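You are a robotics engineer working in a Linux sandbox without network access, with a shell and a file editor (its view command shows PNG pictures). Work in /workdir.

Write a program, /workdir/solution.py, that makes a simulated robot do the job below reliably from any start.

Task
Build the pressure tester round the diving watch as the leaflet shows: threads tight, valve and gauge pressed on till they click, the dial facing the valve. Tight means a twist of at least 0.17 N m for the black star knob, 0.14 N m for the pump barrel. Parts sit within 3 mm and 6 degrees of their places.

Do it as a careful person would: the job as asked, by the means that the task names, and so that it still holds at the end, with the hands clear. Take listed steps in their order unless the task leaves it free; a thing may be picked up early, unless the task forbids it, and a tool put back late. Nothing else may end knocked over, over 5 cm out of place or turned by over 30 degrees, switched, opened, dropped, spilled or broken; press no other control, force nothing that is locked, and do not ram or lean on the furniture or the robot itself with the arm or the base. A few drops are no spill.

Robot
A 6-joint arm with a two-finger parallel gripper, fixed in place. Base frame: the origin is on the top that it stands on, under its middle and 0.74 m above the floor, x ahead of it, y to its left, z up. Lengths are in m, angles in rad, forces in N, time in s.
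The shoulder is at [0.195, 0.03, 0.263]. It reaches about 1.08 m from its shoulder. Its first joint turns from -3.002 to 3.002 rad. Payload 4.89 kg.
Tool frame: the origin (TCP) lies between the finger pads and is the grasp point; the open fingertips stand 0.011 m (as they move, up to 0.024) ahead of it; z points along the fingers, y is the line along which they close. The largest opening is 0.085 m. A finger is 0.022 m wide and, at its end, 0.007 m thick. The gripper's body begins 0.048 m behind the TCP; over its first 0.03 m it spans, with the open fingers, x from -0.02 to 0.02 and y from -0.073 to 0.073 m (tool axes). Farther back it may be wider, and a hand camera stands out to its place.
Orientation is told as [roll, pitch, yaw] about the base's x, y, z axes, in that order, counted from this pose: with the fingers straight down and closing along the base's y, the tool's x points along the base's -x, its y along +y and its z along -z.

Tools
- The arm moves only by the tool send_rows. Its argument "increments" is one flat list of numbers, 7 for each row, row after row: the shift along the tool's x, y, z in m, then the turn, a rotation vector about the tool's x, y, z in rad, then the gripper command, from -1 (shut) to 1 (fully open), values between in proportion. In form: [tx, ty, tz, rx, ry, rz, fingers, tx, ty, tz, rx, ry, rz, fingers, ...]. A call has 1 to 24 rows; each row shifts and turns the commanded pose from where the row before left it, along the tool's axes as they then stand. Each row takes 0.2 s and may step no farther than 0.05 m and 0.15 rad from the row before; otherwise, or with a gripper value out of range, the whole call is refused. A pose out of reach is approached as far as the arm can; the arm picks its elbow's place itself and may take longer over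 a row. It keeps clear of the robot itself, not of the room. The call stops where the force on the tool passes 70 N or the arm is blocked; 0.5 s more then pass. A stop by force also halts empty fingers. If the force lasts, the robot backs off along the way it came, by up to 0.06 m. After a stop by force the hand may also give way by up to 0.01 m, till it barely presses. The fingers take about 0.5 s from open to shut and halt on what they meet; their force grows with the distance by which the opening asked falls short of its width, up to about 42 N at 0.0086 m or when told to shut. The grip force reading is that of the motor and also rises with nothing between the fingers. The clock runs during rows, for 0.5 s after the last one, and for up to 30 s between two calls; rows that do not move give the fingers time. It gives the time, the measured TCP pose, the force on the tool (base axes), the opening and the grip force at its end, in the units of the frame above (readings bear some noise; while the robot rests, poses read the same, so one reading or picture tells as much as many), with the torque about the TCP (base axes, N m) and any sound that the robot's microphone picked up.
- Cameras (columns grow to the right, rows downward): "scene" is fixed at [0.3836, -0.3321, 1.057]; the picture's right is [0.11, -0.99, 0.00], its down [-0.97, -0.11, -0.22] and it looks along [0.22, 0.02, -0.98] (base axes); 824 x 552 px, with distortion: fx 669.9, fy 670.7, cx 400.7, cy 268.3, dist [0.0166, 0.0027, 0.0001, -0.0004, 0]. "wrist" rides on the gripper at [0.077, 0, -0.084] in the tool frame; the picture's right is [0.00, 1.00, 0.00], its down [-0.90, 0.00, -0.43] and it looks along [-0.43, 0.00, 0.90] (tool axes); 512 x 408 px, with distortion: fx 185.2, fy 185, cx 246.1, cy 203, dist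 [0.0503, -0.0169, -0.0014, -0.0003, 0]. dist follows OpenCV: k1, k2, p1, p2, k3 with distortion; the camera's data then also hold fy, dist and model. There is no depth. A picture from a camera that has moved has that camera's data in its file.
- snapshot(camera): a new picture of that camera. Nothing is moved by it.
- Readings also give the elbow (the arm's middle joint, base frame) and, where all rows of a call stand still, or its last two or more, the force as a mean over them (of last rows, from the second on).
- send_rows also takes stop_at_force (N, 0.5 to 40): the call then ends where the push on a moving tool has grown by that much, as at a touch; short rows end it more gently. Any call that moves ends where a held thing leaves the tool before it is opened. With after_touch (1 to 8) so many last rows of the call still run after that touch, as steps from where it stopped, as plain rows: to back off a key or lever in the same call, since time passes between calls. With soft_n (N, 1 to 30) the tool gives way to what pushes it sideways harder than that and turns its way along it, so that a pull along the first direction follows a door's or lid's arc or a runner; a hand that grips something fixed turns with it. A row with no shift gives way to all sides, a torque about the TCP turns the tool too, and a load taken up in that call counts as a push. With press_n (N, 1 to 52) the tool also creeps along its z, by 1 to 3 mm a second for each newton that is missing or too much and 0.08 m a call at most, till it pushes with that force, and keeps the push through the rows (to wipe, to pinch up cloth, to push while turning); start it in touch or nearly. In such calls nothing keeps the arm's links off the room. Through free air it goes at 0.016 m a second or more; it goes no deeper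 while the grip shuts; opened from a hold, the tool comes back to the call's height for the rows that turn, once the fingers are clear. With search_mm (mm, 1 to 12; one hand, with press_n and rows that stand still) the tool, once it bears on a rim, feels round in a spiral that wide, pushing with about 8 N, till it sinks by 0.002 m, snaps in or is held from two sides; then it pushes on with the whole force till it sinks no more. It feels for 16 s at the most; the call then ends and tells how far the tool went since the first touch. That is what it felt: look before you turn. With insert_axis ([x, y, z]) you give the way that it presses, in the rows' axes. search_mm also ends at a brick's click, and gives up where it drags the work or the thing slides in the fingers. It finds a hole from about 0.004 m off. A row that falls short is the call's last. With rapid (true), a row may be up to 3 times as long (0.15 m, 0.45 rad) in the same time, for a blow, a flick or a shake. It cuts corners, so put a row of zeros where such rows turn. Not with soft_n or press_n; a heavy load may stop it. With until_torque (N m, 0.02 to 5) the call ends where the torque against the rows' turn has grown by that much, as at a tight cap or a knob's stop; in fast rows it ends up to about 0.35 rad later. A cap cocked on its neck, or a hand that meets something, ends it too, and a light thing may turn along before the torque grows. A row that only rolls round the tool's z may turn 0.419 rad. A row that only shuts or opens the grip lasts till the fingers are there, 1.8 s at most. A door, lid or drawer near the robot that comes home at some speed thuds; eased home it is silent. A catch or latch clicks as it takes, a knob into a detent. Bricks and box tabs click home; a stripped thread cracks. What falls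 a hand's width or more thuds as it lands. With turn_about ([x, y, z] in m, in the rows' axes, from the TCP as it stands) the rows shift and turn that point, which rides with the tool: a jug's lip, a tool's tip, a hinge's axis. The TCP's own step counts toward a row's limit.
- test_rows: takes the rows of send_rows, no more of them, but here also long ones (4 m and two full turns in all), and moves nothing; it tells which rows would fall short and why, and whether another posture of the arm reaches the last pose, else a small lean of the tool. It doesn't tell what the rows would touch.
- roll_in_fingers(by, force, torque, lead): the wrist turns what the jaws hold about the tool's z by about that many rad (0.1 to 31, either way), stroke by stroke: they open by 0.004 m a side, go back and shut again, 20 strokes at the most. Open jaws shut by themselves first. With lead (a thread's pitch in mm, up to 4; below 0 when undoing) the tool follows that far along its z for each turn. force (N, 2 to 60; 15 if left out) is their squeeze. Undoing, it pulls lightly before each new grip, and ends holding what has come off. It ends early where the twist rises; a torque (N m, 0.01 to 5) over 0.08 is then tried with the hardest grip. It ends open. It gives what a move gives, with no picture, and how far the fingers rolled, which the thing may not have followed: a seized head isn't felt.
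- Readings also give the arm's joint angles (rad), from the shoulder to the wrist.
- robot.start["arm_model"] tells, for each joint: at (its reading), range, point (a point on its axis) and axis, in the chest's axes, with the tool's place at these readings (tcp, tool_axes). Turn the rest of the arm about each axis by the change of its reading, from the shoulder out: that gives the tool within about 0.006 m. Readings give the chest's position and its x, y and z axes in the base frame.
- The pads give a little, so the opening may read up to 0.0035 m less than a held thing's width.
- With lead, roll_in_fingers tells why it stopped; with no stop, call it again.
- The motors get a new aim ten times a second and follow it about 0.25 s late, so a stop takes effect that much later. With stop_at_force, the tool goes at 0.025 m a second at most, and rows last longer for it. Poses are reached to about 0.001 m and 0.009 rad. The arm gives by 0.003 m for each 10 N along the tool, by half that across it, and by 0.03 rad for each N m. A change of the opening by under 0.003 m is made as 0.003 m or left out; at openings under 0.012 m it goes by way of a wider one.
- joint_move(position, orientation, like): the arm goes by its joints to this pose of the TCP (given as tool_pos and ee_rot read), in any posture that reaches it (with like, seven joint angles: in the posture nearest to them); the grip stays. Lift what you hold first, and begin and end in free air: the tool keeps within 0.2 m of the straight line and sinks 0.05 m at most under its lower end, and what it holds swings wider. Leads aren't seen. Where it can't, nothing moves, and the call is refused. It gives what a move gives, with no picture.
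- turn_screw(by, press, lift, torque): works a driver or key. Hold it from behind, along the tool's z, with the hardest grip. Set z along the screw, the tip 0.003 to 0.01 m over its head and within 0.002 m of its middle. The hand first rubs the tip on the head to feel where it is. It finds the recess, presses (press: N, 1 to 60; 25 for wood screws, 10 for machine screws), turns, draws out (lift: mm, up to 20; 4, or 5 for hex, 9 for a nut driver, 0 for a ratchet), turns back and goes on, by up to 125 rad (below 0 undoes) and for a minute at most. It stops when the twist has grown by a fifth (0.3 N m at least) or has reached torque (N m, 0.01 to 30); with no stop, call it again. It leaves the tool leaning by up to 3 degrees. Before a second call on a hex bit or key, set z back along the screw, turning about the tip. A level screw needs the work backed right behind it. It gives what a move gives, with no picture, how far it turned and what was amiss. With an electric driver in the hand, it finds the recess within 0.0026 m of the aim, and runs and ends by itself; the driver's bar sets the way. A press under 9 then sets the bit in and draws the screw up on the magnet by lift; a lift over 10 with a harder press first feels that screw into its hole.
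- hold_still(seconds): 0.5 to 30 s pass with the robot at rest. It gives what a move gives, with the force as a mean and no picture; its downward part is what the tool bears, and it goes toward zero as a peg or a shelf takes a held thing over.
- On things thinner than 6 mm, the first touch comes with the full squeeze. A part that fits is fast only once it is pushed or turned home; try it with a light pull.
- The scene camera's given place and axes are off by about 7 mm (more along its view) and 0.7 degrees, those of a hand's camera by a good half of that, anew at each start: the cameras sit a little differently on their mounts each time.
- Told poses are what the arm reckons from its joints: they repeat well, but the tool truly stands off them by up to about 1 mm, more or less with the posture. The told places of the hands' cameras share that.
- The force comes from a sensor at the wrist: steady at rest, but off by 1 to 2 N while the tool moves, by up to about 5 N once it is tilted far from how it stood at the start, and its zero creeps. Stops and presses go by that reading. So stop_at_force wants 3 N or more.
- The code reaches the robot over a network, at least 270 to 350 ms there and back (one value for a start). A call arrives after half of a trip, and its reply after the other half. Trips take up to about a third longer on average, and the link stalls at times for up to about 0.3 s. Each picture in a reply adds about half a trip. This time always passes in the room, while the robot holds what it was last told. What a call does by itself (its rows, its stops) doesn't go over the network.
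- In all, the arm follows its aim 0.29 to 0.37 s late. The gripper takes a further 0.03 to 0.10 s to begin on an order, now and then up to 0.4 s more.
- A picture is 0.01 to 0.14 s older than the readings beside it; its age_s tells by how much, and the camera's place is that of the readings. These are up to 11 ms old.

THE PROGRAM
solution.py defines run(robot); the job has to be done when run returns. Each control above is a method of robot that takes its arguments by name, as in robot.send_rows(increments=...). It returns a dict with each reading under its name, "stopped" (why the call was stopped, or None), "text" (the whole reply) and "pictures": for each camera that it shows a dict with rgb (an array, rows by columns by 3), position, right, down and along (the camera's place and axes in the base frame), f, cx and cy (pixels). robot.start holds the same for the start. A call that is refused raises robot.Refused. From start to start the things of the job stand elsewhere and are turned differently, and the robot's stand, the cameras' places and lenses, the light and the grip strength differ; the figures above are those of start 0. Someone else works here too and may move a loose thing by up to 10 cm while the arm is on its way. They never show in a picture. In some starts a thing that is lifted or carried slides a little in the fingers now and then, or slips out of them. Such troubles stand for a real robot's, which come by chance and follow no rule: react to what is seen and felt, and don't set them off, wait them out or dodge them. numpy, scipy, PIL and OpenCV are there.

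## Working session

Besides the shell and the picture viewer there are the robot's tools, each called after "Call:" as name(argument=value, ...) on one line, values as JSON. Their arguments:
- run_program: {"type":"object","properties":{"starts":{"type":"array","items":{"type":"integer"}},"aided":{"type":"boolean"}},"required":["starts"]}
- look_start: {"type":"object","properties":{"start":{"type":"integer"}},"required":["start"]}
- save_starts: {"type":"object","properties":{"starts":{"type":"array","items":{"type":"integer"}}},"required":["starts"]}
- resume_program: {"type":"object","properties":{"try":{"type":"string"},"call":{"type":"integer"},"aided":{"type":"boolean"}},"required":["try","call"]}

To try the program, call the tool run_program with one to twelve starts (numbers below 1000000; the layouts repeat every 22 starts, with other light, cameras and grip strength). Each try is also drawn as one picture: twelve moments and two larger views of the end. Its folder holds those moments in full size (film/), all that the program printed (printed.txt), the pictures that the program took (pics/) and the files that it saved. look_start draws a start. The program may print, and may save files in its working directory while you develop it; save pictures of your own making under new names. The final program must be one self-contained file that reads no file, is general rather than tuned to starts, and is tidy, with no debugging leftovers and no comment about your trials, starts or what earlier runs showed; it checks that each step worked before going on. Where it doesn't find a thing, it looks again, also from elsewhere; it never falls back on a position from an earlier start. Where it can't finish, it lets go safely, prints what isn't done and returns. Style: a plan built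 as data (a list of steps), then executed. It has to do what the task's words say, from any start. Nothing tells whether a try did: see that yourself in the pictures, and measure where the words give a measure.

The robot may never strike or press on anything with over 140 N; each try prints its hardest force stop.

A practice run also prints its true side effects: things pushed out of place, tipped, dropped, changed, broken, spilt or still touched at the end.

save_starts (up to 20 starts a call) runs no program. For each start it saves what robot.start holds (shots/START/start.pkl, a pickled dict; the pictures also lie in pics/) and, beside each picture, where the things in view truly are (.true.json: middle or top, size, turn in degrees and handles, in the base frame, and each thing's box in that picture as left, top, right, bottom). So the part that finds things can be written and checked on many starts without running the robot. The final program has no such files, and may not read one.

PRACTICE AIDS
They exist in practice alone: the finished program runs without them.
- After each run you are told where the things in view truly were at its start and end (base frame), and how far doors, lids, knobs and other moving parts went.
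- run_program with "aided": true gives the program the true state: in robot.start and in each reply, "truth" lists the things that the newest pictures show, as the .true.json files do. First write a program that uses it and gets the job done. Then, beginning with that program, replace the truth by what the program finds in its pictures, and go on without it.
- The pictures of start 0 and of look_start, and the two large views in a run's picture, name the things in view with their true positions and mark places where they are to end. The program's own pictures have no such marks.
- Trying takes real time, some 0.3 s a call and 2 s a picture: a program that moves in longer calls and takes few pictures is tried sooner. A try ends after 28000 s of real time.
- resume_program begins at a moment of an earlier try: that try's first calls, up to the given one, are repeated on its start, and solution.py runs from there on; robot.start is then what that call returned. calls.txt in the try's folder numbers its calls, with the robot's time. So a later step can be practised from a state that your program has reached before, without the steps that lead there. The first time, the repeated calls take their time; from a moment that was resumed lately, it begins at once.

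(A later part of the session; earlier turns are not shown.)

Call:
run_program(starts=[11,14,17,3], aided=true)

```text
start 11: the program ran to its end; ended at 1625 s after 825 calls; force stops 0; side effects: none; picture: runs/018_start11/film.png
truly, at the start (base frame, m): tester base middle [0.237, -0.48, 0.067], turned -90.0 degrees; black seal ring middle [0.232, -0.159, 0.019], turned -94.0 degrees; watch stand middle [0.233, -0.265, 0.028], turned 130.0 degrees; diving watch middle [0.36, -0.291, 0.015], turned 142.0 degrees; clear cylinder middle [0.394, -0.136, 0.048], turned 97.0 degrees; orange lip seal middle [0.048, -0.395, 0.006], turned 92.0 degrees; chamber lid middle [0.424, -0.775, 0.022], turned 65.0 degrees; pump plunger middle [0.387, -0.575, 0.045], turned 89.0 degrees; black star knob middle [0.123, -0.5, 0.008], turned -80.0 degrees; black star knob middle [0.394, -0.494, 0.016], turned 144.0 degrees; black star knob middle [0.44, -0.424, 0.008], turned 75.0 degrees; pressure gauge middle [0.215, -0.736, 0.018], turned 163.0 degrees; red bleed valve middle [0.338, -0.805, 0.015], turned 43.0 degrees; pump barrel middle [0.087, -0.649, 0.017], turned -128.0 degrees; pressure tester leaflet middle [0.581, -0.48, 0.133], turned -90.0 degrees; seal board middle [0.323, -0.22, 0.01], turned -94.0 degrees
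truly, at the end (base frame, m): tester base middle [0.237, -0.48, 0.067], turned -90.0 degrees; black seal ring middle [0.232, -0.159, 0.019], turned -94.0 degrees; watch stand middle [0.233, -0.265, 0.028], turned 130.0 degrees; diving watch middle [0.36, -0.291, 0.015], turned 142.0 degrees; clear cylinder middle [0.239, -0.45, 0.062], turned 128.0 degrees; orange lip seal middle [0.048, -0.395, 0.006], turned 92.0 degrees; chamber lid middle [0.251, -0.45, 0.119], turned -90.0 degrees; pump plunger middle [0.387, -0.575, 0.045], turned 89.0 degrees; black star knob middle [0.123, -0.5, 0.008], turned -80.0 degrees; black star knob middle [0.394, -0.494, 0.016], turned 144.0 degrees; black star knob middle [0.44, -0.424, 0.008], turned 75.0 degrees; pressure gauge middle [0.033, -0.52, 0.01], turned -105.0 degrees; red bleed valve middle [0.213, -0.45, 0.126], turned 169.0 degrees; pump barrel middle [0.087, -0.649, 0.017], turned -128.0 degrees; pump board middle [0.256, -0.715, 0.022], turned -88.0 degrees; knob board middle [0.365, -0.442, 0.004], turned -86.0 degrees
lower the lid over the rods: the part slipped out of the fingers
no click
press the gauge on, its dial facing the valve: no grip on the pressure gauge was found
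press the gauge on, its dial facing the valve: no grip on the pressure gauge was found
press the gauge on, its dial facing the valve: no grip on the pressure gauge was found
press the gauge on, its dial facing the valve: no grip on the pressure gauge was found
press the gauge on, its dial facing the valve: no grip on the pressure gauge was found

start 14: the program ran to its end; ended at 1916 s after 940 calls; force stops 0; side effects: none; picture: runs/018_start14/film.png
truly, at the start (base frame, m): tester base middle [0.237, -0.48, 0.067], turned -90.0 degrees; black seal ring middle [0.222, -0.21, 0.019], turned -90.0 degrees; watch stand middle [0.119, -0.497, 0.02], turned -34.0 degrees; diving watch middle [0.338, -0.184, 0.015], turned -36.0 degrees; clear cylinder middle [0.413, -0.363, 0.048], turned -43.0 degrees; orange lip seal middle [0.083, -0.374, 0.006], turned -99.0 degrees; chamber lid middle [0.245, -0.704, 0.034], turned 59.0 degrees; pump plunger middle [0.368, -0.77, 0.053], turned 118.0 degrees; black star knob middle [0.449, -0.51, 0.008], turned 102.0 degrees; black star knob middle [0.455, -0.441, 0.008], turned 86.0 degrees; black star knob middle [0.079, -0.645, 0.008], turned 17.0 degrees; pressure gauge middle [0.485, -0.786, 0.01], turned -103.0 degrees; red bleed valve middle [0.425, -0.723, 0.015], turned -173.0 degrees; pump barrel middle [0.35, -0.47, 0.016], turned -171.0 degrees; pump board middle [0.305, -0.704, 0.022], turned -90.0 degrees; knob board middle [0.39, -0.48, 0.004], turned -94.0 degrees
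truly, at the end (base frame, m): tester base middle [0.197, -0.525, 0.071], turned -91.0 degrees; black seal ring middle [0.199, -0.497, 0.027], turned 38.0 degrees; watch stand middle [0.2, -0.496, 0.046], turned -27.0 degrees; diving watch middle [0.199, -0.495, 0.069], turned 111.0 degrees; clear cylinder middle [0.2, -0.495, 0.07], turned 74.0 degrees; chamber lid middle [0.211, -0.493, 0.133], turned -91.0 degrees; pump plunger middle [0.368, -0.77, 0.053], turned 118.0 degrees; black star knob middle [0.246, -0.493, 0.132], turned 101.0 degrees; black star knob middle [0.178, -0.452, 0.13], turned 177.0 degrees; black star knob middle [0.176, -0.531, 0.133], turned 36.0 degrees; pressure gauge middle [0.485, -0.786, 0.01], turned -103.0 degrees; red bleed valve middle [0.425, -0.722, 0.015], turned 115.0 degrees; pump barrel middle [0.349, -0.47, 0.016], turned -171.0 degrees; knob board middle [0.39, -0.48, 0.004], turned -94.0 degrees; seal board middle [0.317, -0.265, 0.01], turned -90.0 degrees; pressure tester leaflet middle [0.581, -0.48, 0.133], turned -90.0 degrees
lay the black ring round the boss: the part slipped out of the fingers
lay the watch on the stand: no clear way for the arm
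lay the watch on the stand: no clear way for the arm
lay the watch on the stand: no clear way for the arm
lay the watch on the stand: no clear way for the arm
set the cylinder on the black ring: the part slipped out of the fingers
set the lip seal into the cylinder: the orange lip seal does not sit right
tighten knob 3: the black star knob does not get tight
tighten knob 3: the tester is not where it was
tighten knob 3: the black star knob does not get tight
tighten knob 3: the tester is not where it was
tighten knob 3: the tester's base was not found

start 17: the program ran to its end; ended at 1292 s after 627 calls; force stops 0; side effects: none; picture: runs/018_start17/film.png
truly, at the start (base frame, m): tester base middle [0.507, -0.172, 0.067], turned -45.0 degrees; black seal ring middle [0.226, -0.026, 0.019], turned -55.0 degrees; watch stand middle [0.449, -0.307, 0.02], turned -84.0 degrees; diving watch middle [0.404, 0.067, 0.015], turned 169.0 degrees; clear cylinder middle [0.432, -0.019, 0.048], turned -75.0 degrees; orange lip seal middle [0.322, -0.272, 0.006], turned 81.0 degrees; chamber lid middle [0.632, -0.434, 0.022], turned 158.0 degrees; pump plunger middle [0.657, -0.047, 0.045], turned 12.0 degrees; black star knob middle [0.548, 0.039, 0.008], turned -137.0 degrees; black star knob middle [0.62, -0.011, 0.008], turned -131.0 degrees; black star knob middle [0.872, -0.187, 0.008], turned -174.0 degrees; pressure gauge middle [0.754, -0.397, 0.015], turned -170.0 degrees; red bleed valve middle [0.722, -0.089, 0.007], turned -164.0 degrees; pump barrel middle [0.639, -0.127, 0.019], turned -62.0 degrees; pump board middle [0.713, -0.282, 0.022], turned -45.0 degrees
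truly, at the end (base frame, m): tester base middle [0.508, -0.172, 0.067], turned -45.0 degrees; black seal ring middle [0.226, -0.026, 0.019], turned -55.0 degrees; watch stand middle [0.449, -0.307, 0.02], turned -84.0 degrees; diving watch middle [0.404, 0.067, 0.015], turned 169.0 degrees; clear cylinder middle [0.488, -0.15, 0.062], turned -45.0 degrees; orange lip seal middle [0.322, -0.272, 0.006], turned 81.0 degrees; chamber lid middle [0.496, -0.142, 0.119], turned -45.0 degrees; pump plunger middle [0.497, -0.444, 0.045], turned -10.0 degrees; black star knob middle [0.548, 0.039, 0.008], turned -137.0 degrees; black star knob middle [0.62, -0.011, 0.008], turned -131.0 degrees; black star knob middle [0.872, -0.187, 0.008], turned -174.0 degrees; pressure gauge middle [0.488, -0.15, 0.161], turned -45.0 degrees; red bleed valve middle [0.47, -0.168, 0.126], turned -148.0 degrees; pump barrel middle [0.557, -0.218, 0.071], turned -124.0 degrees; pump board middle [0.713, -0.282, 0.022], turned -45.0 degrees; mainspring barrel middle [0.782, -0.488, 0.029], turned -45.0 degrees
no click
no click
slide the plunger into the barrel: the pump plunger does not go home
slide the plunger into the barrel: the pump plunger does not go home
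slide the plunger into the barrel: the pump plunger does not sit right
slide the plunger into the barrel: the pump plunger does not go home
slide the plunger into the barrel: the pump plunger does not go home

start 3: the program ran to its end; ended at 1156 s after 598 calls; force stops 0; side effects: none; picture: runs/018_start3/film.png
truly, at the start (base frame, m): tester base middle [0.244, -0.589, 0.067], turned -89.0 degrees; black seal ring middle [0.21, -0.301, 0.019], turned -90.0 degrees; watch stand middle [0.437, -0.334, 0.028], turned 30.0 degrees; diving watch middle [0.308, -0.229, 0.007], turned -50.0 degrees; clear cylinder middle [0.439, -0.439, 0.046], turned 2.0 degrees; orange lip seal middle [0.246, -0.383, 0.014], turned 75.0 degrees; chamber lid middle [0.116, -0.729, 0.017], turned 89.0 degrees; pump plunger middle [0.373, -0.697, 0.045], turned 84.0 degrees; black star knob middle [0.455, -0.642, 0.008], turned 26.0 degrees; black star knob middle [0.421, -0.573, 0.008], turned 145.0 degrees; black star knob middle [0.413, -0.497, 0.008], turned -137.0 degrees; pressure gauge middle [0.385, -0.645, 0.018], turned -149.0 degrees; red bleed valve middle [0.413, -0.918, 0.007], turned -105.0 degrees; pump barrel middle [0.418, -0.874, 0.02], turned 101.0 degrees
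truly, at the end (base frame, m): tester base middle [0.244, -0.589, 0.067], turned -89.0 degrees; black seal ring middle [0.21, -0.301, 0.019], turned -90.0 degrees; watch stand middle [0.437, -0.334, 0.028], turned 30.0 degrees; clear cylinder middle [0.245, -0.559, 0.062], turned -11.0 degrees; chamber lid middle [0.257, -0.558, 0.119], turned -89.0 degrees; pump plunger middle [0.373, -0.697, 0.045], turned 84.0 degrees; black star knob middle [0.455, -0.642, 0.008], turned 26.0 degrees; black star knob middle [0.421, -0.573, 0.008], turned 145.0 degrees; black star knob middle [0.413, -0.497, 0.008], turned -137.0 degrees; pressure gauge middle [0.385, -0.645, 0.018], turned -149.0 degrees; red bleed valve middle [0.053, -0.56, 0.007], turned -104.0 degrees; pump barrel middle [0.418, -0.874, 0.02], turned 101.0 degrees; knob board middle [0.37, -0.58, 0.004], turned -90.0 degrees; seal board middle [0.305, -0.356, 0.01], turned -90.0 degrees; pump board middle [0.305, -0.804, 0.022], turned -90.0 degrees
press the valve on: the red bleed valve has been moved
press the valve on: the part slipped out of the fingers
press the valve on: no grip on the red bleed valve was found
press the valve on: no grip on the red bleed valve was found
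press the valve on: no grip on the red bleed valve was found
```

```bash
cd /workdir && ./lq 018_start17 220
```

```text
===== 0 find the tester and its parts call 0 t 0.0
SURVEY leaflet 0.66 boards [0.68, 0.78, 0.7, 0.7] mount [-0.3  1.6 11.4] [-0.   0.1  0.1]  ring:76/1 stand:85/1 watch:71/1 cylinder:57/1 seal:74/1 lid:66/0 knob:77/2 knob:73/1 knob:69/1 valve:70/1 gauge:75/1 barrel:80/1 
===== 1 set the cylinder on the black ring call 44 t 85.1
located cylinder 0.56 [433.  -19.7  48.5] err [ 1.  -0.7  0.5] tilt 0.1 true 0
plan 0.6 lean 7 hold 0 at [ 1.6  0.  83.4] cost 0.00 open 75.2 75.2 tilts [8, 7]
reached 0.38 [0.1 0.1 0.3] [-0.3 -0.   0.3]
in hand [-0.2  0.1 -0.2] [ 0.1 -0.   0. ] [0.46 0.5 ]
in hand [-0.1  0.1 -0.1] [ 0.1 -0.   0. ] [0.39 0.34]
in hand [-0.1  0.1 -0.2] [ 0.  -0.1  0. ] [0.2  0.22]
inserted 0.4 [0.1 0.3 1.5]
pushed 12 [ 489.1 -149.   106. ] [-1.1 -0.2  9.5] 0
inspected 0.17 [ 0.4 -0.4] 0.8 err [ 1.  -0.4 -0.4] tilt 0.8 true 0
===== 2 lower the lid over the rods call 86 t 203.9
located lid 0.68 [ 632.3 -434.    20.8] err [ 0.3  0.  -1.2] tilt 7.0 true 7
plan 1.4 lean 0 hold 0 at [ 0.   0.  34.6] cost 0.00 open 40.0 40.0 tilts [7, 0]
reached 0.72 [-0.1  0.   0.2] [ 0.1  0.  -0.4]
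in hand [-0.   0.1 -0. ] [-0.1 -0.1  0.1] [0.58 0.6 ]
in hand [-0.  0. -0.] [-0.1 -0.1  0.1] [0.64 0.66]
in hand [-0.  0. -0.] [-0.1 -0.1  0.1] [0.66 0.67]
inserted -2.1 [0.3 0.6 4.3]
pushed 12 [ 487.4 -150.1  135.6] [-1.2  1.3  9.6] 0
inspected 0.69 [ 0.6 -0.2] 0.4 err [ 0.7 -0.9 -0.2] tilt 0.4 true 0
===== 3 press the valve on call 129 t 293.9
located valve 0.76 [722.2 -89.5   7.6] err [ 0.2 -0.5  0.6] tilt 86.1 true 87
plan 0.2 lean -60 hold 0 at [-23.1   0.   25.7] cost 0.83 open 29.6 29.6 tilts [30, 60]
reached 0.73 [-0.1  0.3 -0.4] [-0.1 -0.3  0.1]
in hand [-0.  0. -0.] [-0. -0.  0.] [0.66 0.65]
in hand [-0.7  0.1  2.5] [-0.3 -2.6  0. ] [0.36 0.42]
in hand [-0.7  0.1  2.5] [-0.3 -2.6  0. ] [0.56 0.57]
inserted 2.5 [0.2 0.  1. ]
pushed 12 [ 452.1 -183.3  143.1] [-3.3 -0.3  8.6] 0
pushed 20 [ 451.8 -183.4  142.9] [-0.6  0.5 13.6] 0
pushed 28 [ 452.6 -183.5  139.1] [-0.6 -2.   8.6] 0
pushed 36 [ 453.3 -183.6  136.9] [-3.  -2.7 20.9] 0
pushed 44 [ 453.6 -183.3  133.3] [-1.8 -2.5 21.4] 0
pushed 50 [ 453.7 -183.4  131.5] [-4.5 -3.1 33.6] 0
inspected 0.72 [ 0.7 -1.1] 1.7 err [-0.  -0.6 -0.9] tilt 1.6 true 1
inspected 0.71 [ 0.6 -0.8] 0.5 err [ 0.5 -0.8 -0.6] tilt 0.3 true 0
inspected 0.71 [ 0.4 -1. ] 0.9 err [ 0.6 -0.1 -0.8] tilt 0.7 true 0
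PRINT no click
===== 4 press the gauge on, its dial facing the valve call 217 t 477.0
located gauge 0.74 [ 754.5 -397.9   14.6] err [ 0.5 -0.9 -0.4] tilt 79.5 true 79
plan 0.4 lean -38 hold 0 at [ 0.  15.1 53.8] cost 0.18 open 65.8 65.8 tilts [42, 38]
reached 0.73 [-0.6 -0.1  0.3] [ 0.3 -0.3  0.1]
in hand [0.1 0.  0.1] [-0.   0.2  0. ] [0.81 0.81]
in hand [0.6 0.5 0.3] [ 2.9  0.9 -2.3] [0.35 0.57]
in hand [0.6 0.5 0.3] [ 2.9  0.9 -2.3] [0.59 0.6 ]
inserted 2.0 [ 0.5 -0.7  1. ]
pushed 12 [ 498.6 -139.4  182.1] [0.1 0.  8.5] 0
pushed 20 [ 498.3 -139.9  181.6] [-1.9 -0.1 14.2] 0
pushed 28 [ 498.6 -141.   180.6] [-0.3  1.  20.6] 0
pushed 36 [ 498.3 -140.3  180.4] [-3.2  4.3 28.9] 0
pushed 44 [ 498.  -140.1  179.1] [-1.2  2.9 35.9] 0
pushed 50 [ 497.9 -140.3  176.4] [ 2.1  3.4 36.1] 0
inspected 0.63 [1.3 1. ] 3.1 err [-0.4 -1.2  1.2] tilt 2.8 true 0
inspected 0.67 [ 0.8 -0.2] 1.2 err [-0.9 -1.1 -0. ] tilt 1.0 true 0
inspected 0.68 [ 0.6 -0. ] 1.2 err [-0.6 -1.   0.1] tilt 0.9 true 0
PRINT no click
===== 5 screw the pump barrel onto its stud call 304 t 658.8
located barrel 0.83 [ 638.8 -127.4   19.9] err [-0.2 -0.4  0.9] tilt 91.9 true 92
plan 0.0 None
plan 1.1 None
plan 1.0 None
plan 1.0 None
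plan 0.4 lean 98 hold 0 at [17.4  0.  82.6] cost 0.04 open 41.4 41.4 tilts [16, 8]
reached 0.69 [ 0.1 -0.4 -0. ] [-0.   0.3 -0.1]
in hand [-2.6  0.1  0.1] [-0.1  6.   0.5] [0.4  0.58]
in hand [-2.6  0.1  0.1] [-0.1  6.1  0.4] [0.78 0.77]
located barrel 0.8 [ 496.7 -440.8   13. ] err [ 0.7 -0.8 -0. ] tilt 89.0 true 89
plan 0.0 None
plan 0.3 lean -52 hold 0 at [-15.9   0.   97.1] cost 0.05 open 41.4 41.4 tilts [36, 52]
reached 0.83 [0.6 0.6 0.3] [0.  0.  0.3]
in hand [-1.3 -0.2  0.3] [-0.3  0.5  0.7] [0.79 0.85]
in hand [-1.3 -0.2  0.3] [-0.3  0.5  0.7] [0.71 0.7 ]
located barrel 0.71 [ 497.7 -442.    46.8] err [ 0.7 -1.   0.8] tilt 0.1 true 0
plan 0.0 lean 0 hold 0 at [ 0.   0.  95.4] cost 0.00 open 41.4 41.4 tilts [0, 0]
reached 0.66 [0.2 0.6 0. ] [ 0.2 -0.1  0.1]
in hand [-0.  -0.1 -0. ] [ 0.2  0.  -0. ] [0.61 0.62]
in hand [-0.  -0.  -0.1] [ 0.1 -0.  -0. ] [0.33 0.35]
in hand [-0. -0. -0.] [ 0.1  0.  -0. ] [0.26 0.29]
inserted 4.8 [ 0.  -0.3 -1.7]
height 3.3 0.37 err [ 0.8 -0.4 -0.3] tilt 0.0 true 0
height -0.7 0.36 err [ 1.2 -0.2 -0.3] tilt 0.0 true 0
===== 6 tighten the pump barrel call 416 t 894.2
tightened
height -0.2 0.44 err [ 1.  -1.2  0.2] tilt 0.0 true 0
===== 7 slide the plunger into the barrel call 437 t 930.3
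located plunger 0.7 [657.3 -47.6  43.5] err [ 0.3 -0.6 -1.5] tilt 0.1 true 0
plan 0.8 lean 0 hold 0 at [ 0.   0.  98.3] cost 0.00 open 43.8 43.8 tilts [0, 0]
reached 0.69 [ 0.2  0.1 -0.2] [ 0.1  0.3 -0.1]
in hand [-5.7  0.   4.9] [0.3 1.3 0. ] [0.58 0.73]
in hand [-5.7  0.   4.9] [0.3 1.3 0. ] [0.64 0.66]
in hand [-5.7  0.   4.9] [ 0.3  1.3 -0. ] [0.65 0.67]
inserted 58.9 [-0.6  0.   0.4]
pushed 15 [ 554.  -215.4  207.6] [-0.7  0.  -0.6] 0
PRINT slide the plunger into the barrel: the pump plunger does not go home
in hand [-6.5  0.1  6.4] [ 0.3  0.1 -0. ] [0.56 0.66]
in hand [-6.5  0.2  6.4] [ 0.3  0.1 -0. ] [0.67 0.68]
inserted 59.5 [ 1.  -0.1  0.7]
pushed 15 [ 553.6 -214.6  214.3] [ 0.3 -0.1  9.2] 0
PRINT slide the plunger into the barrel: the pump plunger does not go home
in hand [-6.5  0.2  6.4] [ 0.2  0.1 -0. ] [0.67 0.68]
located plunger 0.61 [ 501.8 -440.4   43.7] err [ 0.8 -0.4 -1.3] tilt 0.0 true 0
plan 0.5 lean 0 hold 0 at [ 0.   0.  98.3] cost 0.00 open 43.8 43.8 tilts [0, 0]
reached 0.69 [-0.8 -0.1  0.1] [-0.2  0.  -0.2]
in hand [-4.9  0.   5.7] [ 0.2  1.6 -0. ] [0.54 0.67]
in hand [-4.9  0.   5.7] [ 0.2  1.7 -0. ] [0.66 0.67]
in hand [-4.9  0.   5.7] [ 0.2  1.6 -0. ] [0.68 0.68]
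inserted -1.5 [-0.9  0.   1.6]
pushed 15 [ 553.9 -215.   152.4] [-3.2  1.3 10.5] 0
inspected 0.52 [1.2 4.5] 9.6 err [ 2.3 -3.6 -2.6] tilt 9.6 true 5
PRINT slide the plunger into the barrel: the pump plunger does not sit right
located plunger 0.64 [ 557.  -217.5   99.1] err [ 2.  -1.5 -1.9] tilt 7.7 true 5
plan 0.8 lean 7 hold 0 at [ 2.3  0.  98.2] cost 0.00 open 43.8 43.8 tilts [0, 8]
reached 0.78 [-0.1 -0.3 -0.3] [0.1 0.1 0.1]
in hand [-5.7  0.   4.7] [0.2 4.  0. ] [0.45 0.57]
in hand [-5.7  0.   4.7] [0.2 4.  0. ] [0.56 0.57]
in hand [-5.9  0.1  5.4] [0.2 2.9 0. ] [0.6  0.65]
inserted 59.3 [ 0.6 -0.7  1.1]
pushed 15 [ 556.4 -217.1  211.9] [ 0.6 -2.8  7. ] 0
PRINT slide the plunger into the barrel: the pump plunger does not go home
in hand [-5.9  0.1  5.4] [0.2 2.9 0. ] [0.7  0.69]
located plunger 0.6 [ 494.5 -440.4   43.5] err [ 0.5 -0.4 -1.5] tilt 0.2 true 0
plan 0.6 lean 0 hold 0 at [ 0.   0.  98.3] cost 0.00 open 43.8 43.8 tilts [0, 0]
reached 0.66 [ 0.1  0.6 -0.6] [ 0.2  0.  -0.1]
in hand [-6.   0.1  6.3] [0.3 1.8 0. ] [0.45 0.58]
in hand [-6.   0.1  6.3] [0.3 1.8 0. ] [0.66 0.66]
in hand [-6.   0.1  6.3] [0.3 1.8 0. ] [0.69 0.69]
inserted 60.8 [-0.5  0.1  1.3]
pushed 15 [ 553.  -214.9  215.4] [-2.2  1.2  9.6] 0
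PRINT slide the plunger into the barrel: the pump plunger does not go home
Traceback (most recent call last):
  File "solution.py", line 2267, in run
    job.carry_out(step)
    ~~~~~~~~~~~~~^^^^^^
  File "solution.py", line 1949, in carry_out
    raise trouble
  File "solution.py", line 1945, in carry_out
    return getattr(self, step.action)(step)
           ~~~~~~~~~~~~~~~~~~~~~~~~~~^^^^^^
  File "solution.py", line 2054, in set_on
    raise Trouble(f"the {step.kind.name} does not go home")
<run_path>.Trouble: the pump plunger does not go home

in hand [-6.   0.1  6.3] [0.3 1.8 0. ] [0.58 0.6 ]
```

```bash
cd /workdir && ./lq 018_start14 220
```

```text
===== 0 find the tester and its parts call 0 t 0.0
SURVEY leaflet 0.64 boards [0.71, 0.77, 0.69, 0.67] mount [-0.4  3.3  5. ] [ 0.1 -0.1 -0.2]  ring:76/1 stand:88/1 watch:72/1 cylinder:66/0 seal:77/1 lid:63/2 knob:80/1 knob:74/1 knob:73/1 valve:65/2 gauge:59/18 barrel:82
===== 1 lay the black ring round the boss call 42 t 76.6
located ring 0.71 [ 221.7 -209.5   18.6] err [-0.3  0.5 -0.4] tilt 0.8 true 0
plan 1.1 lean -15 hold 0 at [-3.1 26.3 25.7] cost 0.52 open 23.4 23.4 tilts [16, 15]
reached 0.66 [-0.4 -0.1 -0.4] [-0.1 -0.1 -0.2]
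in hand [ 2.2 -0.7 -0.6] [1.  0.7 0. ] [0.26 0.69]
PRINT lay the black ring round the boss: the part slipped out of the fingers
SURVEY leaflet 0.56 boards [0.73, 0.66, 0.64, 0.72] mount [-0.5  3.6  4.8] [ 0.3 -0.1 -0.2]  ring:78/1 stand:74/1 watch:66/3 cylinder:61/0 seal:69/1 lid:69/1 knob:80/1 knob:78/1 knob:72/0 valve:74/1 gauge:78/1 barrel:82/
located ring 0.79 [ 239.9 -343.    10. ] err [-1.1  1.  -1. ] tilt 0.7 true 0
plan 0.3 lean 0 hold 0 at [ 3.  26.3 25.7] cost 0.52 open 23.4 23.4 tilts [1, 0]
reached 0.75 [ 0.4 -0.4  1.7] [ 0.2 -0.4 -0.3]
in hand [-2.4 -0.3 -1.9] [ 1.  -0.1 -0.2] [0.05 0.7 ]
in hand [-2.4 -0.3 -1.9] [ 1.  -0.1 -0.2] [0.69 0.7 ]
in hand [-2.3 -0.3 -1.9] [ 1.  -0.1 -0.2] [0.63 0.64]
inserted 13.1 [-0.9  0.2  0.8]
  SHIFTED black seal ring 11 tilt 0 -> 0 z 0.025
inspected 0.6 [0.6 0.5] 3.1 err [-0.   0.7  0. ] tilt 3.1 true 0
inspected 0.59 [0.9 0.1] 2.2 err [-0.6  0.8 -0.4] tilt 2.2 true 0
===== 2 set the stand into the boss call 155 t 352.4
located stand 0.85 [ 118.6 -496.5   19.8] err [-0.4  0.5 -0.2] tilt 0.4 true 0
plan 0.6 lean 7 hold 0 at [ 2.2  0.  52.1] cost 0.00 open 52.2 52.2 tilts [7, 8]
reached 0.85 [-0.6  0.  -0.4] [-0.1 -0.   0.1]
in hand [ 0.1 -0.   0.1] [0.  0.1 0. ] [0.73 0.77]
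in hand [ 0.4 -0.1  0.8] [ 0.2 -1.2  0. ] [0.63 0.68]
in hand [ 0.4 -0.1  0.8] [ 0.2 -1.2  0. ] [0.54 0.54]
inserted -0.4 [0.1 0.7 3. ]
inspected 0.65 [0.7 0.2] 3.1 err [-0.2  0.1 -0.1] tilt 3.1 true 0
===== 3 lay the watch on the stand call 201 t 448.9
located watch 0.71 [ 337.9 -183.6   14.7] err [-0.1  0.4 -0.3] tilt 2.4 true 0
plan 0.7 lean 0 hold 0 at [ 0.   3.  26.4] cost 0.33 open 56.0 56.0 tilts [2, 0]
reached 0.64 [-0.1 -0.6  0.6] [-0.2  0.3 -0.2]
in hand [-0.2 -0.  -0.2] [ 0.  -0.2 -0. ] [0.62 0.62]
PRINT lay the watch on the stand: no clear way for the arm
PRINT lay the watch on the stand: no clear way for the arm
in hand [-0.2 -0.1 -0.2] [ 0.1 -0.1 -0. ] [0.55 0.58]
located watch 0.67 [ 112.8 -519.4    6.9] err [-0.2  0.6 -0.1] tilt 2.0 true 0
plan 0.5 lean 0 hold 0 at [ 0.   3.  26.4] cost 0.33 open 56.0 56.0 tilts [2, 0]
reached 0.7 [ 0.7  0.2 -0.3] [-0.1 -0.  -0. ]
in hand [ 0.1 -0.   0.1] [ 0.   0.1 -0. ] [0.57 0.59]
PRINT lay the watch on the stand: no clear way for the arm
PRINT lay the watch on the stand: no clear way for the arm
in hand [ 0.1 -0.   0.1] [ 0.   0.1 -0. ] [0.57 0.58]
located watch 0.69 [ 112.5 -539.5    6.4] err [-0.5  0.5 -0.6] tilt 2.1 true 0
plan 0.5 lean 0 hold 0 at [ 0.   3.  26.4] cost 0.33 open 56.0 56.0 tilts [2, 0]
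reached 0.72 [-0.3  0.9  0.1] [ 0.   0.4 -0.1]
in hand [-0.1  0.  -0.1] [ 0.  -0.1 -0. ] [0.62 0.63]
in hand [-0.1  0.  -0. ] [ 0. -0. -0.] [0.56 0.58]
in hand [-0.  0. -0.] [ 0. -0. -0.] [0.53 0.54]
inserted 0.3 [0.3 0.5 1. ]
inspected 0.45 [ 0.8 -0.8] 3.5 err [-0.9  0.9 -1.1] tilt 2.8 true 0
===== 4 set the cylinder on the black ring call 309 t 658.8
located cylinder 0.64 [ 412.5 -362.9   47.9] err [-0.5  0.1 -0.1] tilt 0.1 true 0
plan 0.7 lean -7 hold 0 at [-0.7  0.  76.5] cost 0.00 open 75.2 75.2 tilts [7, 8]
reached 0.52 [0.8 0.1 0.1] [-0.2  0.1  0.1]
PRINT set the cylinder on the black ring: the part slipped out of the fingers
SURVEY leaflet 0.63 boards [0.75, 0.74, 0.64, 0.69] mount [0.8 3.4 4.7] [ 0.2 -0.2 -0.2]  cylinder:61/1 seal:74/1 lid:70/2 knob:74/1 knob:70/1 knob:67/1 valve:63/1 gauge:67/1 barrel:83/1 plunger:55/2
located cylinder 0.59 [ 416.7 -365.1   48. ] err [-1.3  0.9 -0. ] tilt 0.0 true 0
plan 0.6 lean -7 hold 0 at [-0.7  0.  76.5] cost 0.00 open 75.2 75.2 tilts [7, 8]
reached 0.47 [0.2 0.  0.3] [ 0.4 -0.2  0. ]
in hand [-0.2  0.8 -0.4] [-0.1  0.3 -0. ] [0.44 0.48]
in hand [-0.1  0.8 -0.3] [-0.1  0.3 -0. ] [0.43 0.42]
in hand [-0.1  0.8 -0.3] [-0.1  0.3 -0. ] [0.18 0.12]
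inserted -0.0 [-0.4 -0.2  1.6]
pushed 12 [ 238.5 -448.9  103.7] [-0.2  1.8  8.7] 0
inspected 0.21 [0.4 0.4] 0.5 err [-0.3  0.4  0.4] tilt 0.5 true 0
===== 5 set the lip seal into the cylinder call 405 t 863.6
located seal 0.8 [  82.  -373.6    6.3] err [-1.   0.4  0.3] tilt 0.6 true 0
plan 1.8 lean 7 hold 0 at [ 3.  23.2 32.3] cost 0.54 open 29.3 20.3 tilts [7, 8]
reached 0.78 [-0.6  0.3  0.1] [-0.3  0.3  0. ]
in hand [ 0.1 -0.1  0.4] [ 1.2 -1.   0.1] [0.73 0.77]
in hand [ 0.  -0.2  0.4] [ 1.2 -1.   0.1] [0.75 0.76]
in hand [ 0.  -0.2  0.4] [ 1.2 -1.   0.1] [0.76 0.76]
inserted 1.7 [ 0.  -0.3  1.3]
inspected 0.79 [0.5 3. ] 0.4 err [-1.   0.9  1.2] tilt 0.4 true 1
PRINT set the lip seal into the cylinder: the orange lip seal does not sit right
located seal 0.79 [ 237.9 -449.1  110.2] err [-1.1  0.9  1.2] tilt 1.7 true 1
plan 2.1 lean 0 hold 0 at [ 0.  23.2 31.4] cost 0.29 open 29.3 20.3 tilts [2, 0]
reached 0.69 [-0.4 -0.5  0.3] [-0.1 -0.1 -0.3]
in hand [-0.4 -0.7  0.7] [ 0.2 -1.3 -0. ] [0.68 0.75]
in hand [-0.4 -0.7  0.7] [ 0.2 -1.3 -0. ] [0.79 0.79]
in hand [-0.4 -0.7  0.7] [ 0.2 -1.2 -0. ] [0.78 0.78]
inserted -0.3 [0.4 0.  3.9]
inspected 0.78 [0.7 1.2] 0.3 err [-0.7  0.3  0.4] tilt 0.3 true 1
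===== 6 lower the lid over the rods call 489 t 1021.6
  SHIFTED chamber lid 30 tilt 12 -> 8 z 0.031
located lid 0.46 [ 249.  -732.6   30.2] err [-1.   0.4 -0.8] tilt 8.2 true 8
plan 1.4 lean 0 hold 0 at [ 0.   0.  34.6] cost 0.00 open 40.0 40.0 tilts [8, 0]
reached 0.64 [-0.1  0.2 -0.4] [-0.3  0.  -0.1]
in hand [-0.   0.1  0. ] [-0.1 -0.   0.1] [0.6  0.63]
in hand [-0.2  0.1  2.1] [-0.3 -0.4  2.4] [0.47 0.66]
in hand [-0.1  0.1  2.1] [-0.3 -0.4  2.4] [0.65 0.65]
inserted 3.5 [-0.1 -1.1 -0.2]
pushed 12 [ 238.8 -449.1  151. ] [-0.8 -2.5  1.6] 0
inspected 0.7 [0.9 1.4] 1.3 err [-1.1  0.1  0.4] tilt 1.3 true 1
===== 7 run knob 1 down its rod call 531 t 1105.7
located knob 0.68 [ 448.  -509.     9.8] err [-1.   1.   1.8] tilt 0.9 true 0
plan 0.0 lean 0 hold 0 at [ 0.   0.  27.8] cost 0.00 open 40.5 40.5 tilts [1, 0]
reached 0.69 [-0.2 -0.1  0.4] [-0.1  0.2  0.1]
in hand [-0.4  0.1  0.4] [ 0.1 -1.5 -0.2] [0.65 0.72]
in hand [-0.4  0.1  0.4] [ 0.1 -1.5 -0.2] [0.58 0.6 ]
in hand [-0.4  0.1  0.5] [ 0.1 -1.5 -0.2] [0.51 0.52]
inserted 6.4 [-0.1 -0.5  0.5]
height 5.7 0.54 err [-1.4  0.2  1.4] tilt 0.0 true 0
height 2.6 0.57 err [-1.5  0.4  1.3] tilt 0.0 true 0
height 1.3 0.56 err [-1.5  0.4  2. ] tilt 0.0 true 0
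height 1.2 0.51 err [-1.4  0.4  1.9] tilt 0.0 true 0
===== 8 run knob 2 down its rod call 605 t 1267.1
located knob 0.75 [ 454.1 -440.3    9.6] err [-0.9  0.7  1.6] tilt 0.7 true 0
plan 0.0 lean 0 hold 0 at [ 0.   0.  27.8] cost 0.00 open 40.5 40.5 tilts [1, 0]
reached 0.67 [0.6 0.3 0.2] [ 0.  -0.2 -0.2]
in hand [-1.4  0.   0.8] [-0.1 -1.5  0.1] [0.51 0.75]
in hand [-1.4  0.   0.8] [-0.1 -1.5  0.1] [0.76 0.78]
in hand [-1.4  0.1  0.8] [-0.1 -1.5  0.1] [0.61 0.61]
inserted 6.6 [-0.3 -0.9  0.7]
height 6.0 0.55 err [-1.   1.   1.7] tilt 0.0 true 0
height 2.9 0.51 err [-1.1  1.1  1.6] tilt 0.0 true 0
height 0.9 0.52 err [-1.3  0.5  1.6] tilt 0.0 true 0
===== 9 run knob 3 down its rod call 679 t 1427.8
located knob 0.73 [  78.3 -644.6    9.8] err [-0.7  0.4  1.8] tilt 2.8 true 0
plan 0.0 lean 0 hold 0 at [ 0.   0.  27.8] cost 0.00 open 40.5 40.5 tilts [3, 0]
reached 0.72 [ 0.   0.1 -0.3] [ 0.1 -0.1 -0. ]
in hand [0. 0. 0.] [-0.  0. -0.] [0.56 0.6 ]
in hand [-0.2  0.1  1. ] [-0.  -1.  -0.1] [0.63 0.67]
in hand [-0.2  0.   1. ] [-0.  -1.1 -0.1] [0.58 0.59]
inserted 6.5 [-1.7  0.6  0.6]
height 5.8 0.45 err [-1.   0.6  1.5] tilt 0.0 true 0
height 2.4 0.49 err [-0.1  0.8  1.1] tilt 0.0 true 0
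height 0.8 0.47 err [-0.5  0.8  0.5] tilt 0.0 true 0
===== 10 tighten knob 3 call 744 t 1566.2
PRINT tighten knob 3: the black star knob does not get tight
  SHIFTED chamber lid 26 tilt 0 -> 13 z 0.156
  SHIFTED clear cylinder 33 tilt 0 -> 13 z 0.097
  SHIFTED watch stand 35 tilt 0 -> 13 z 0.074
  SHIFTED black seal ring 38 tilt 0 -> 13 z 0.055
  SHIFTED orange lip seal 29 tilt 0 -> 13 z 0.136
  SHIFTED tester base 37 tilt 0 -> 13 z 0.102
  SHIFTED chamber lid 40 tilt 13 -> 0 z 0.13
  SHIFTED clear cylinder 34 tilt 13 -> 0 z 0.067
  SHIFTED watch stand 32 tilt 13 -> 0 z 0.044
  SHIFTED black seal ring 31 tilt 13 -> 0 z 0.025
  SHIFTED orange lip seal 38 tilt 13 -> 0 z 0.107
  SHIFTED tester base 38 tilt 13 -> 0 z 0.067
PRINT tighten knob 3: the tester is not where it was
  SHIFTED diving watch 30 tilt 0 -> 0 z 0.067
PRINT tighten knob 3: the black star knob does not get tight
  SHIFTED chamber lid 26 tilt 0 -> 13 z 0.156
  SHIFTED clear cylinder 32 tilt 0 -> 13 z 0.096
  SHIFTED watch stand 36 tilt 0 -> 13 z 0.073
  SHIFTED black seal ring 39 tilt 0 -> 13 z 0.055
  SHIFTED orange lip seal 29 tilt 0 -> 13 z 0.135
  SHIFTED tester base 37 tilt 0 -> 13 z 0.101
  SHIFTED chamber lid 38 tilt 13 -> 3 z 0.133
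  SHIFTED clear cylinder 31 tilt 13 -> 3 z 0.07
  SHIFTED watch stand 30 tilt 13 -> 3 z 0.046
  SHIFTED black seal ring 29 tilt 13 -> 3 z 0.027
  SHIFTED orange lip seal 35 tilt 13 -> 3 z 0.11
  SHIFTED tester base 35 tilt 13 -> 3 z 0.071
PRINT tighten knob 3: the tester is not where it was
  SHIFTED diving watch 32 tilt 0 -> 3 z 0.069
PRINT tighten knob 3: the tester's base was not found
Traceback (most recent call last):
  File "solution.py", line 2267, in run
    job.carry_out(step)
    ~~~~~~~~~~~~~^^^^^^
  File "solution.py", line 1949, in carry_out
    raise trouble
  File "solution.py", line 1944, in carry_out
    self.recover(trouble, attempt)
    ~~~~~~~~~~~~^^^^^^^^^^^^^^^^^^
  File "solution.py", line 1958, in recover
    bench.find_base(0.1)
    ~~~~~~~~~~~~~~~^^^^^
  File "solution.py", line 1469, in find_base
    raise Trouble("the tester's base was not found")
<run_path>.Trouble: the tester's base was not found
```

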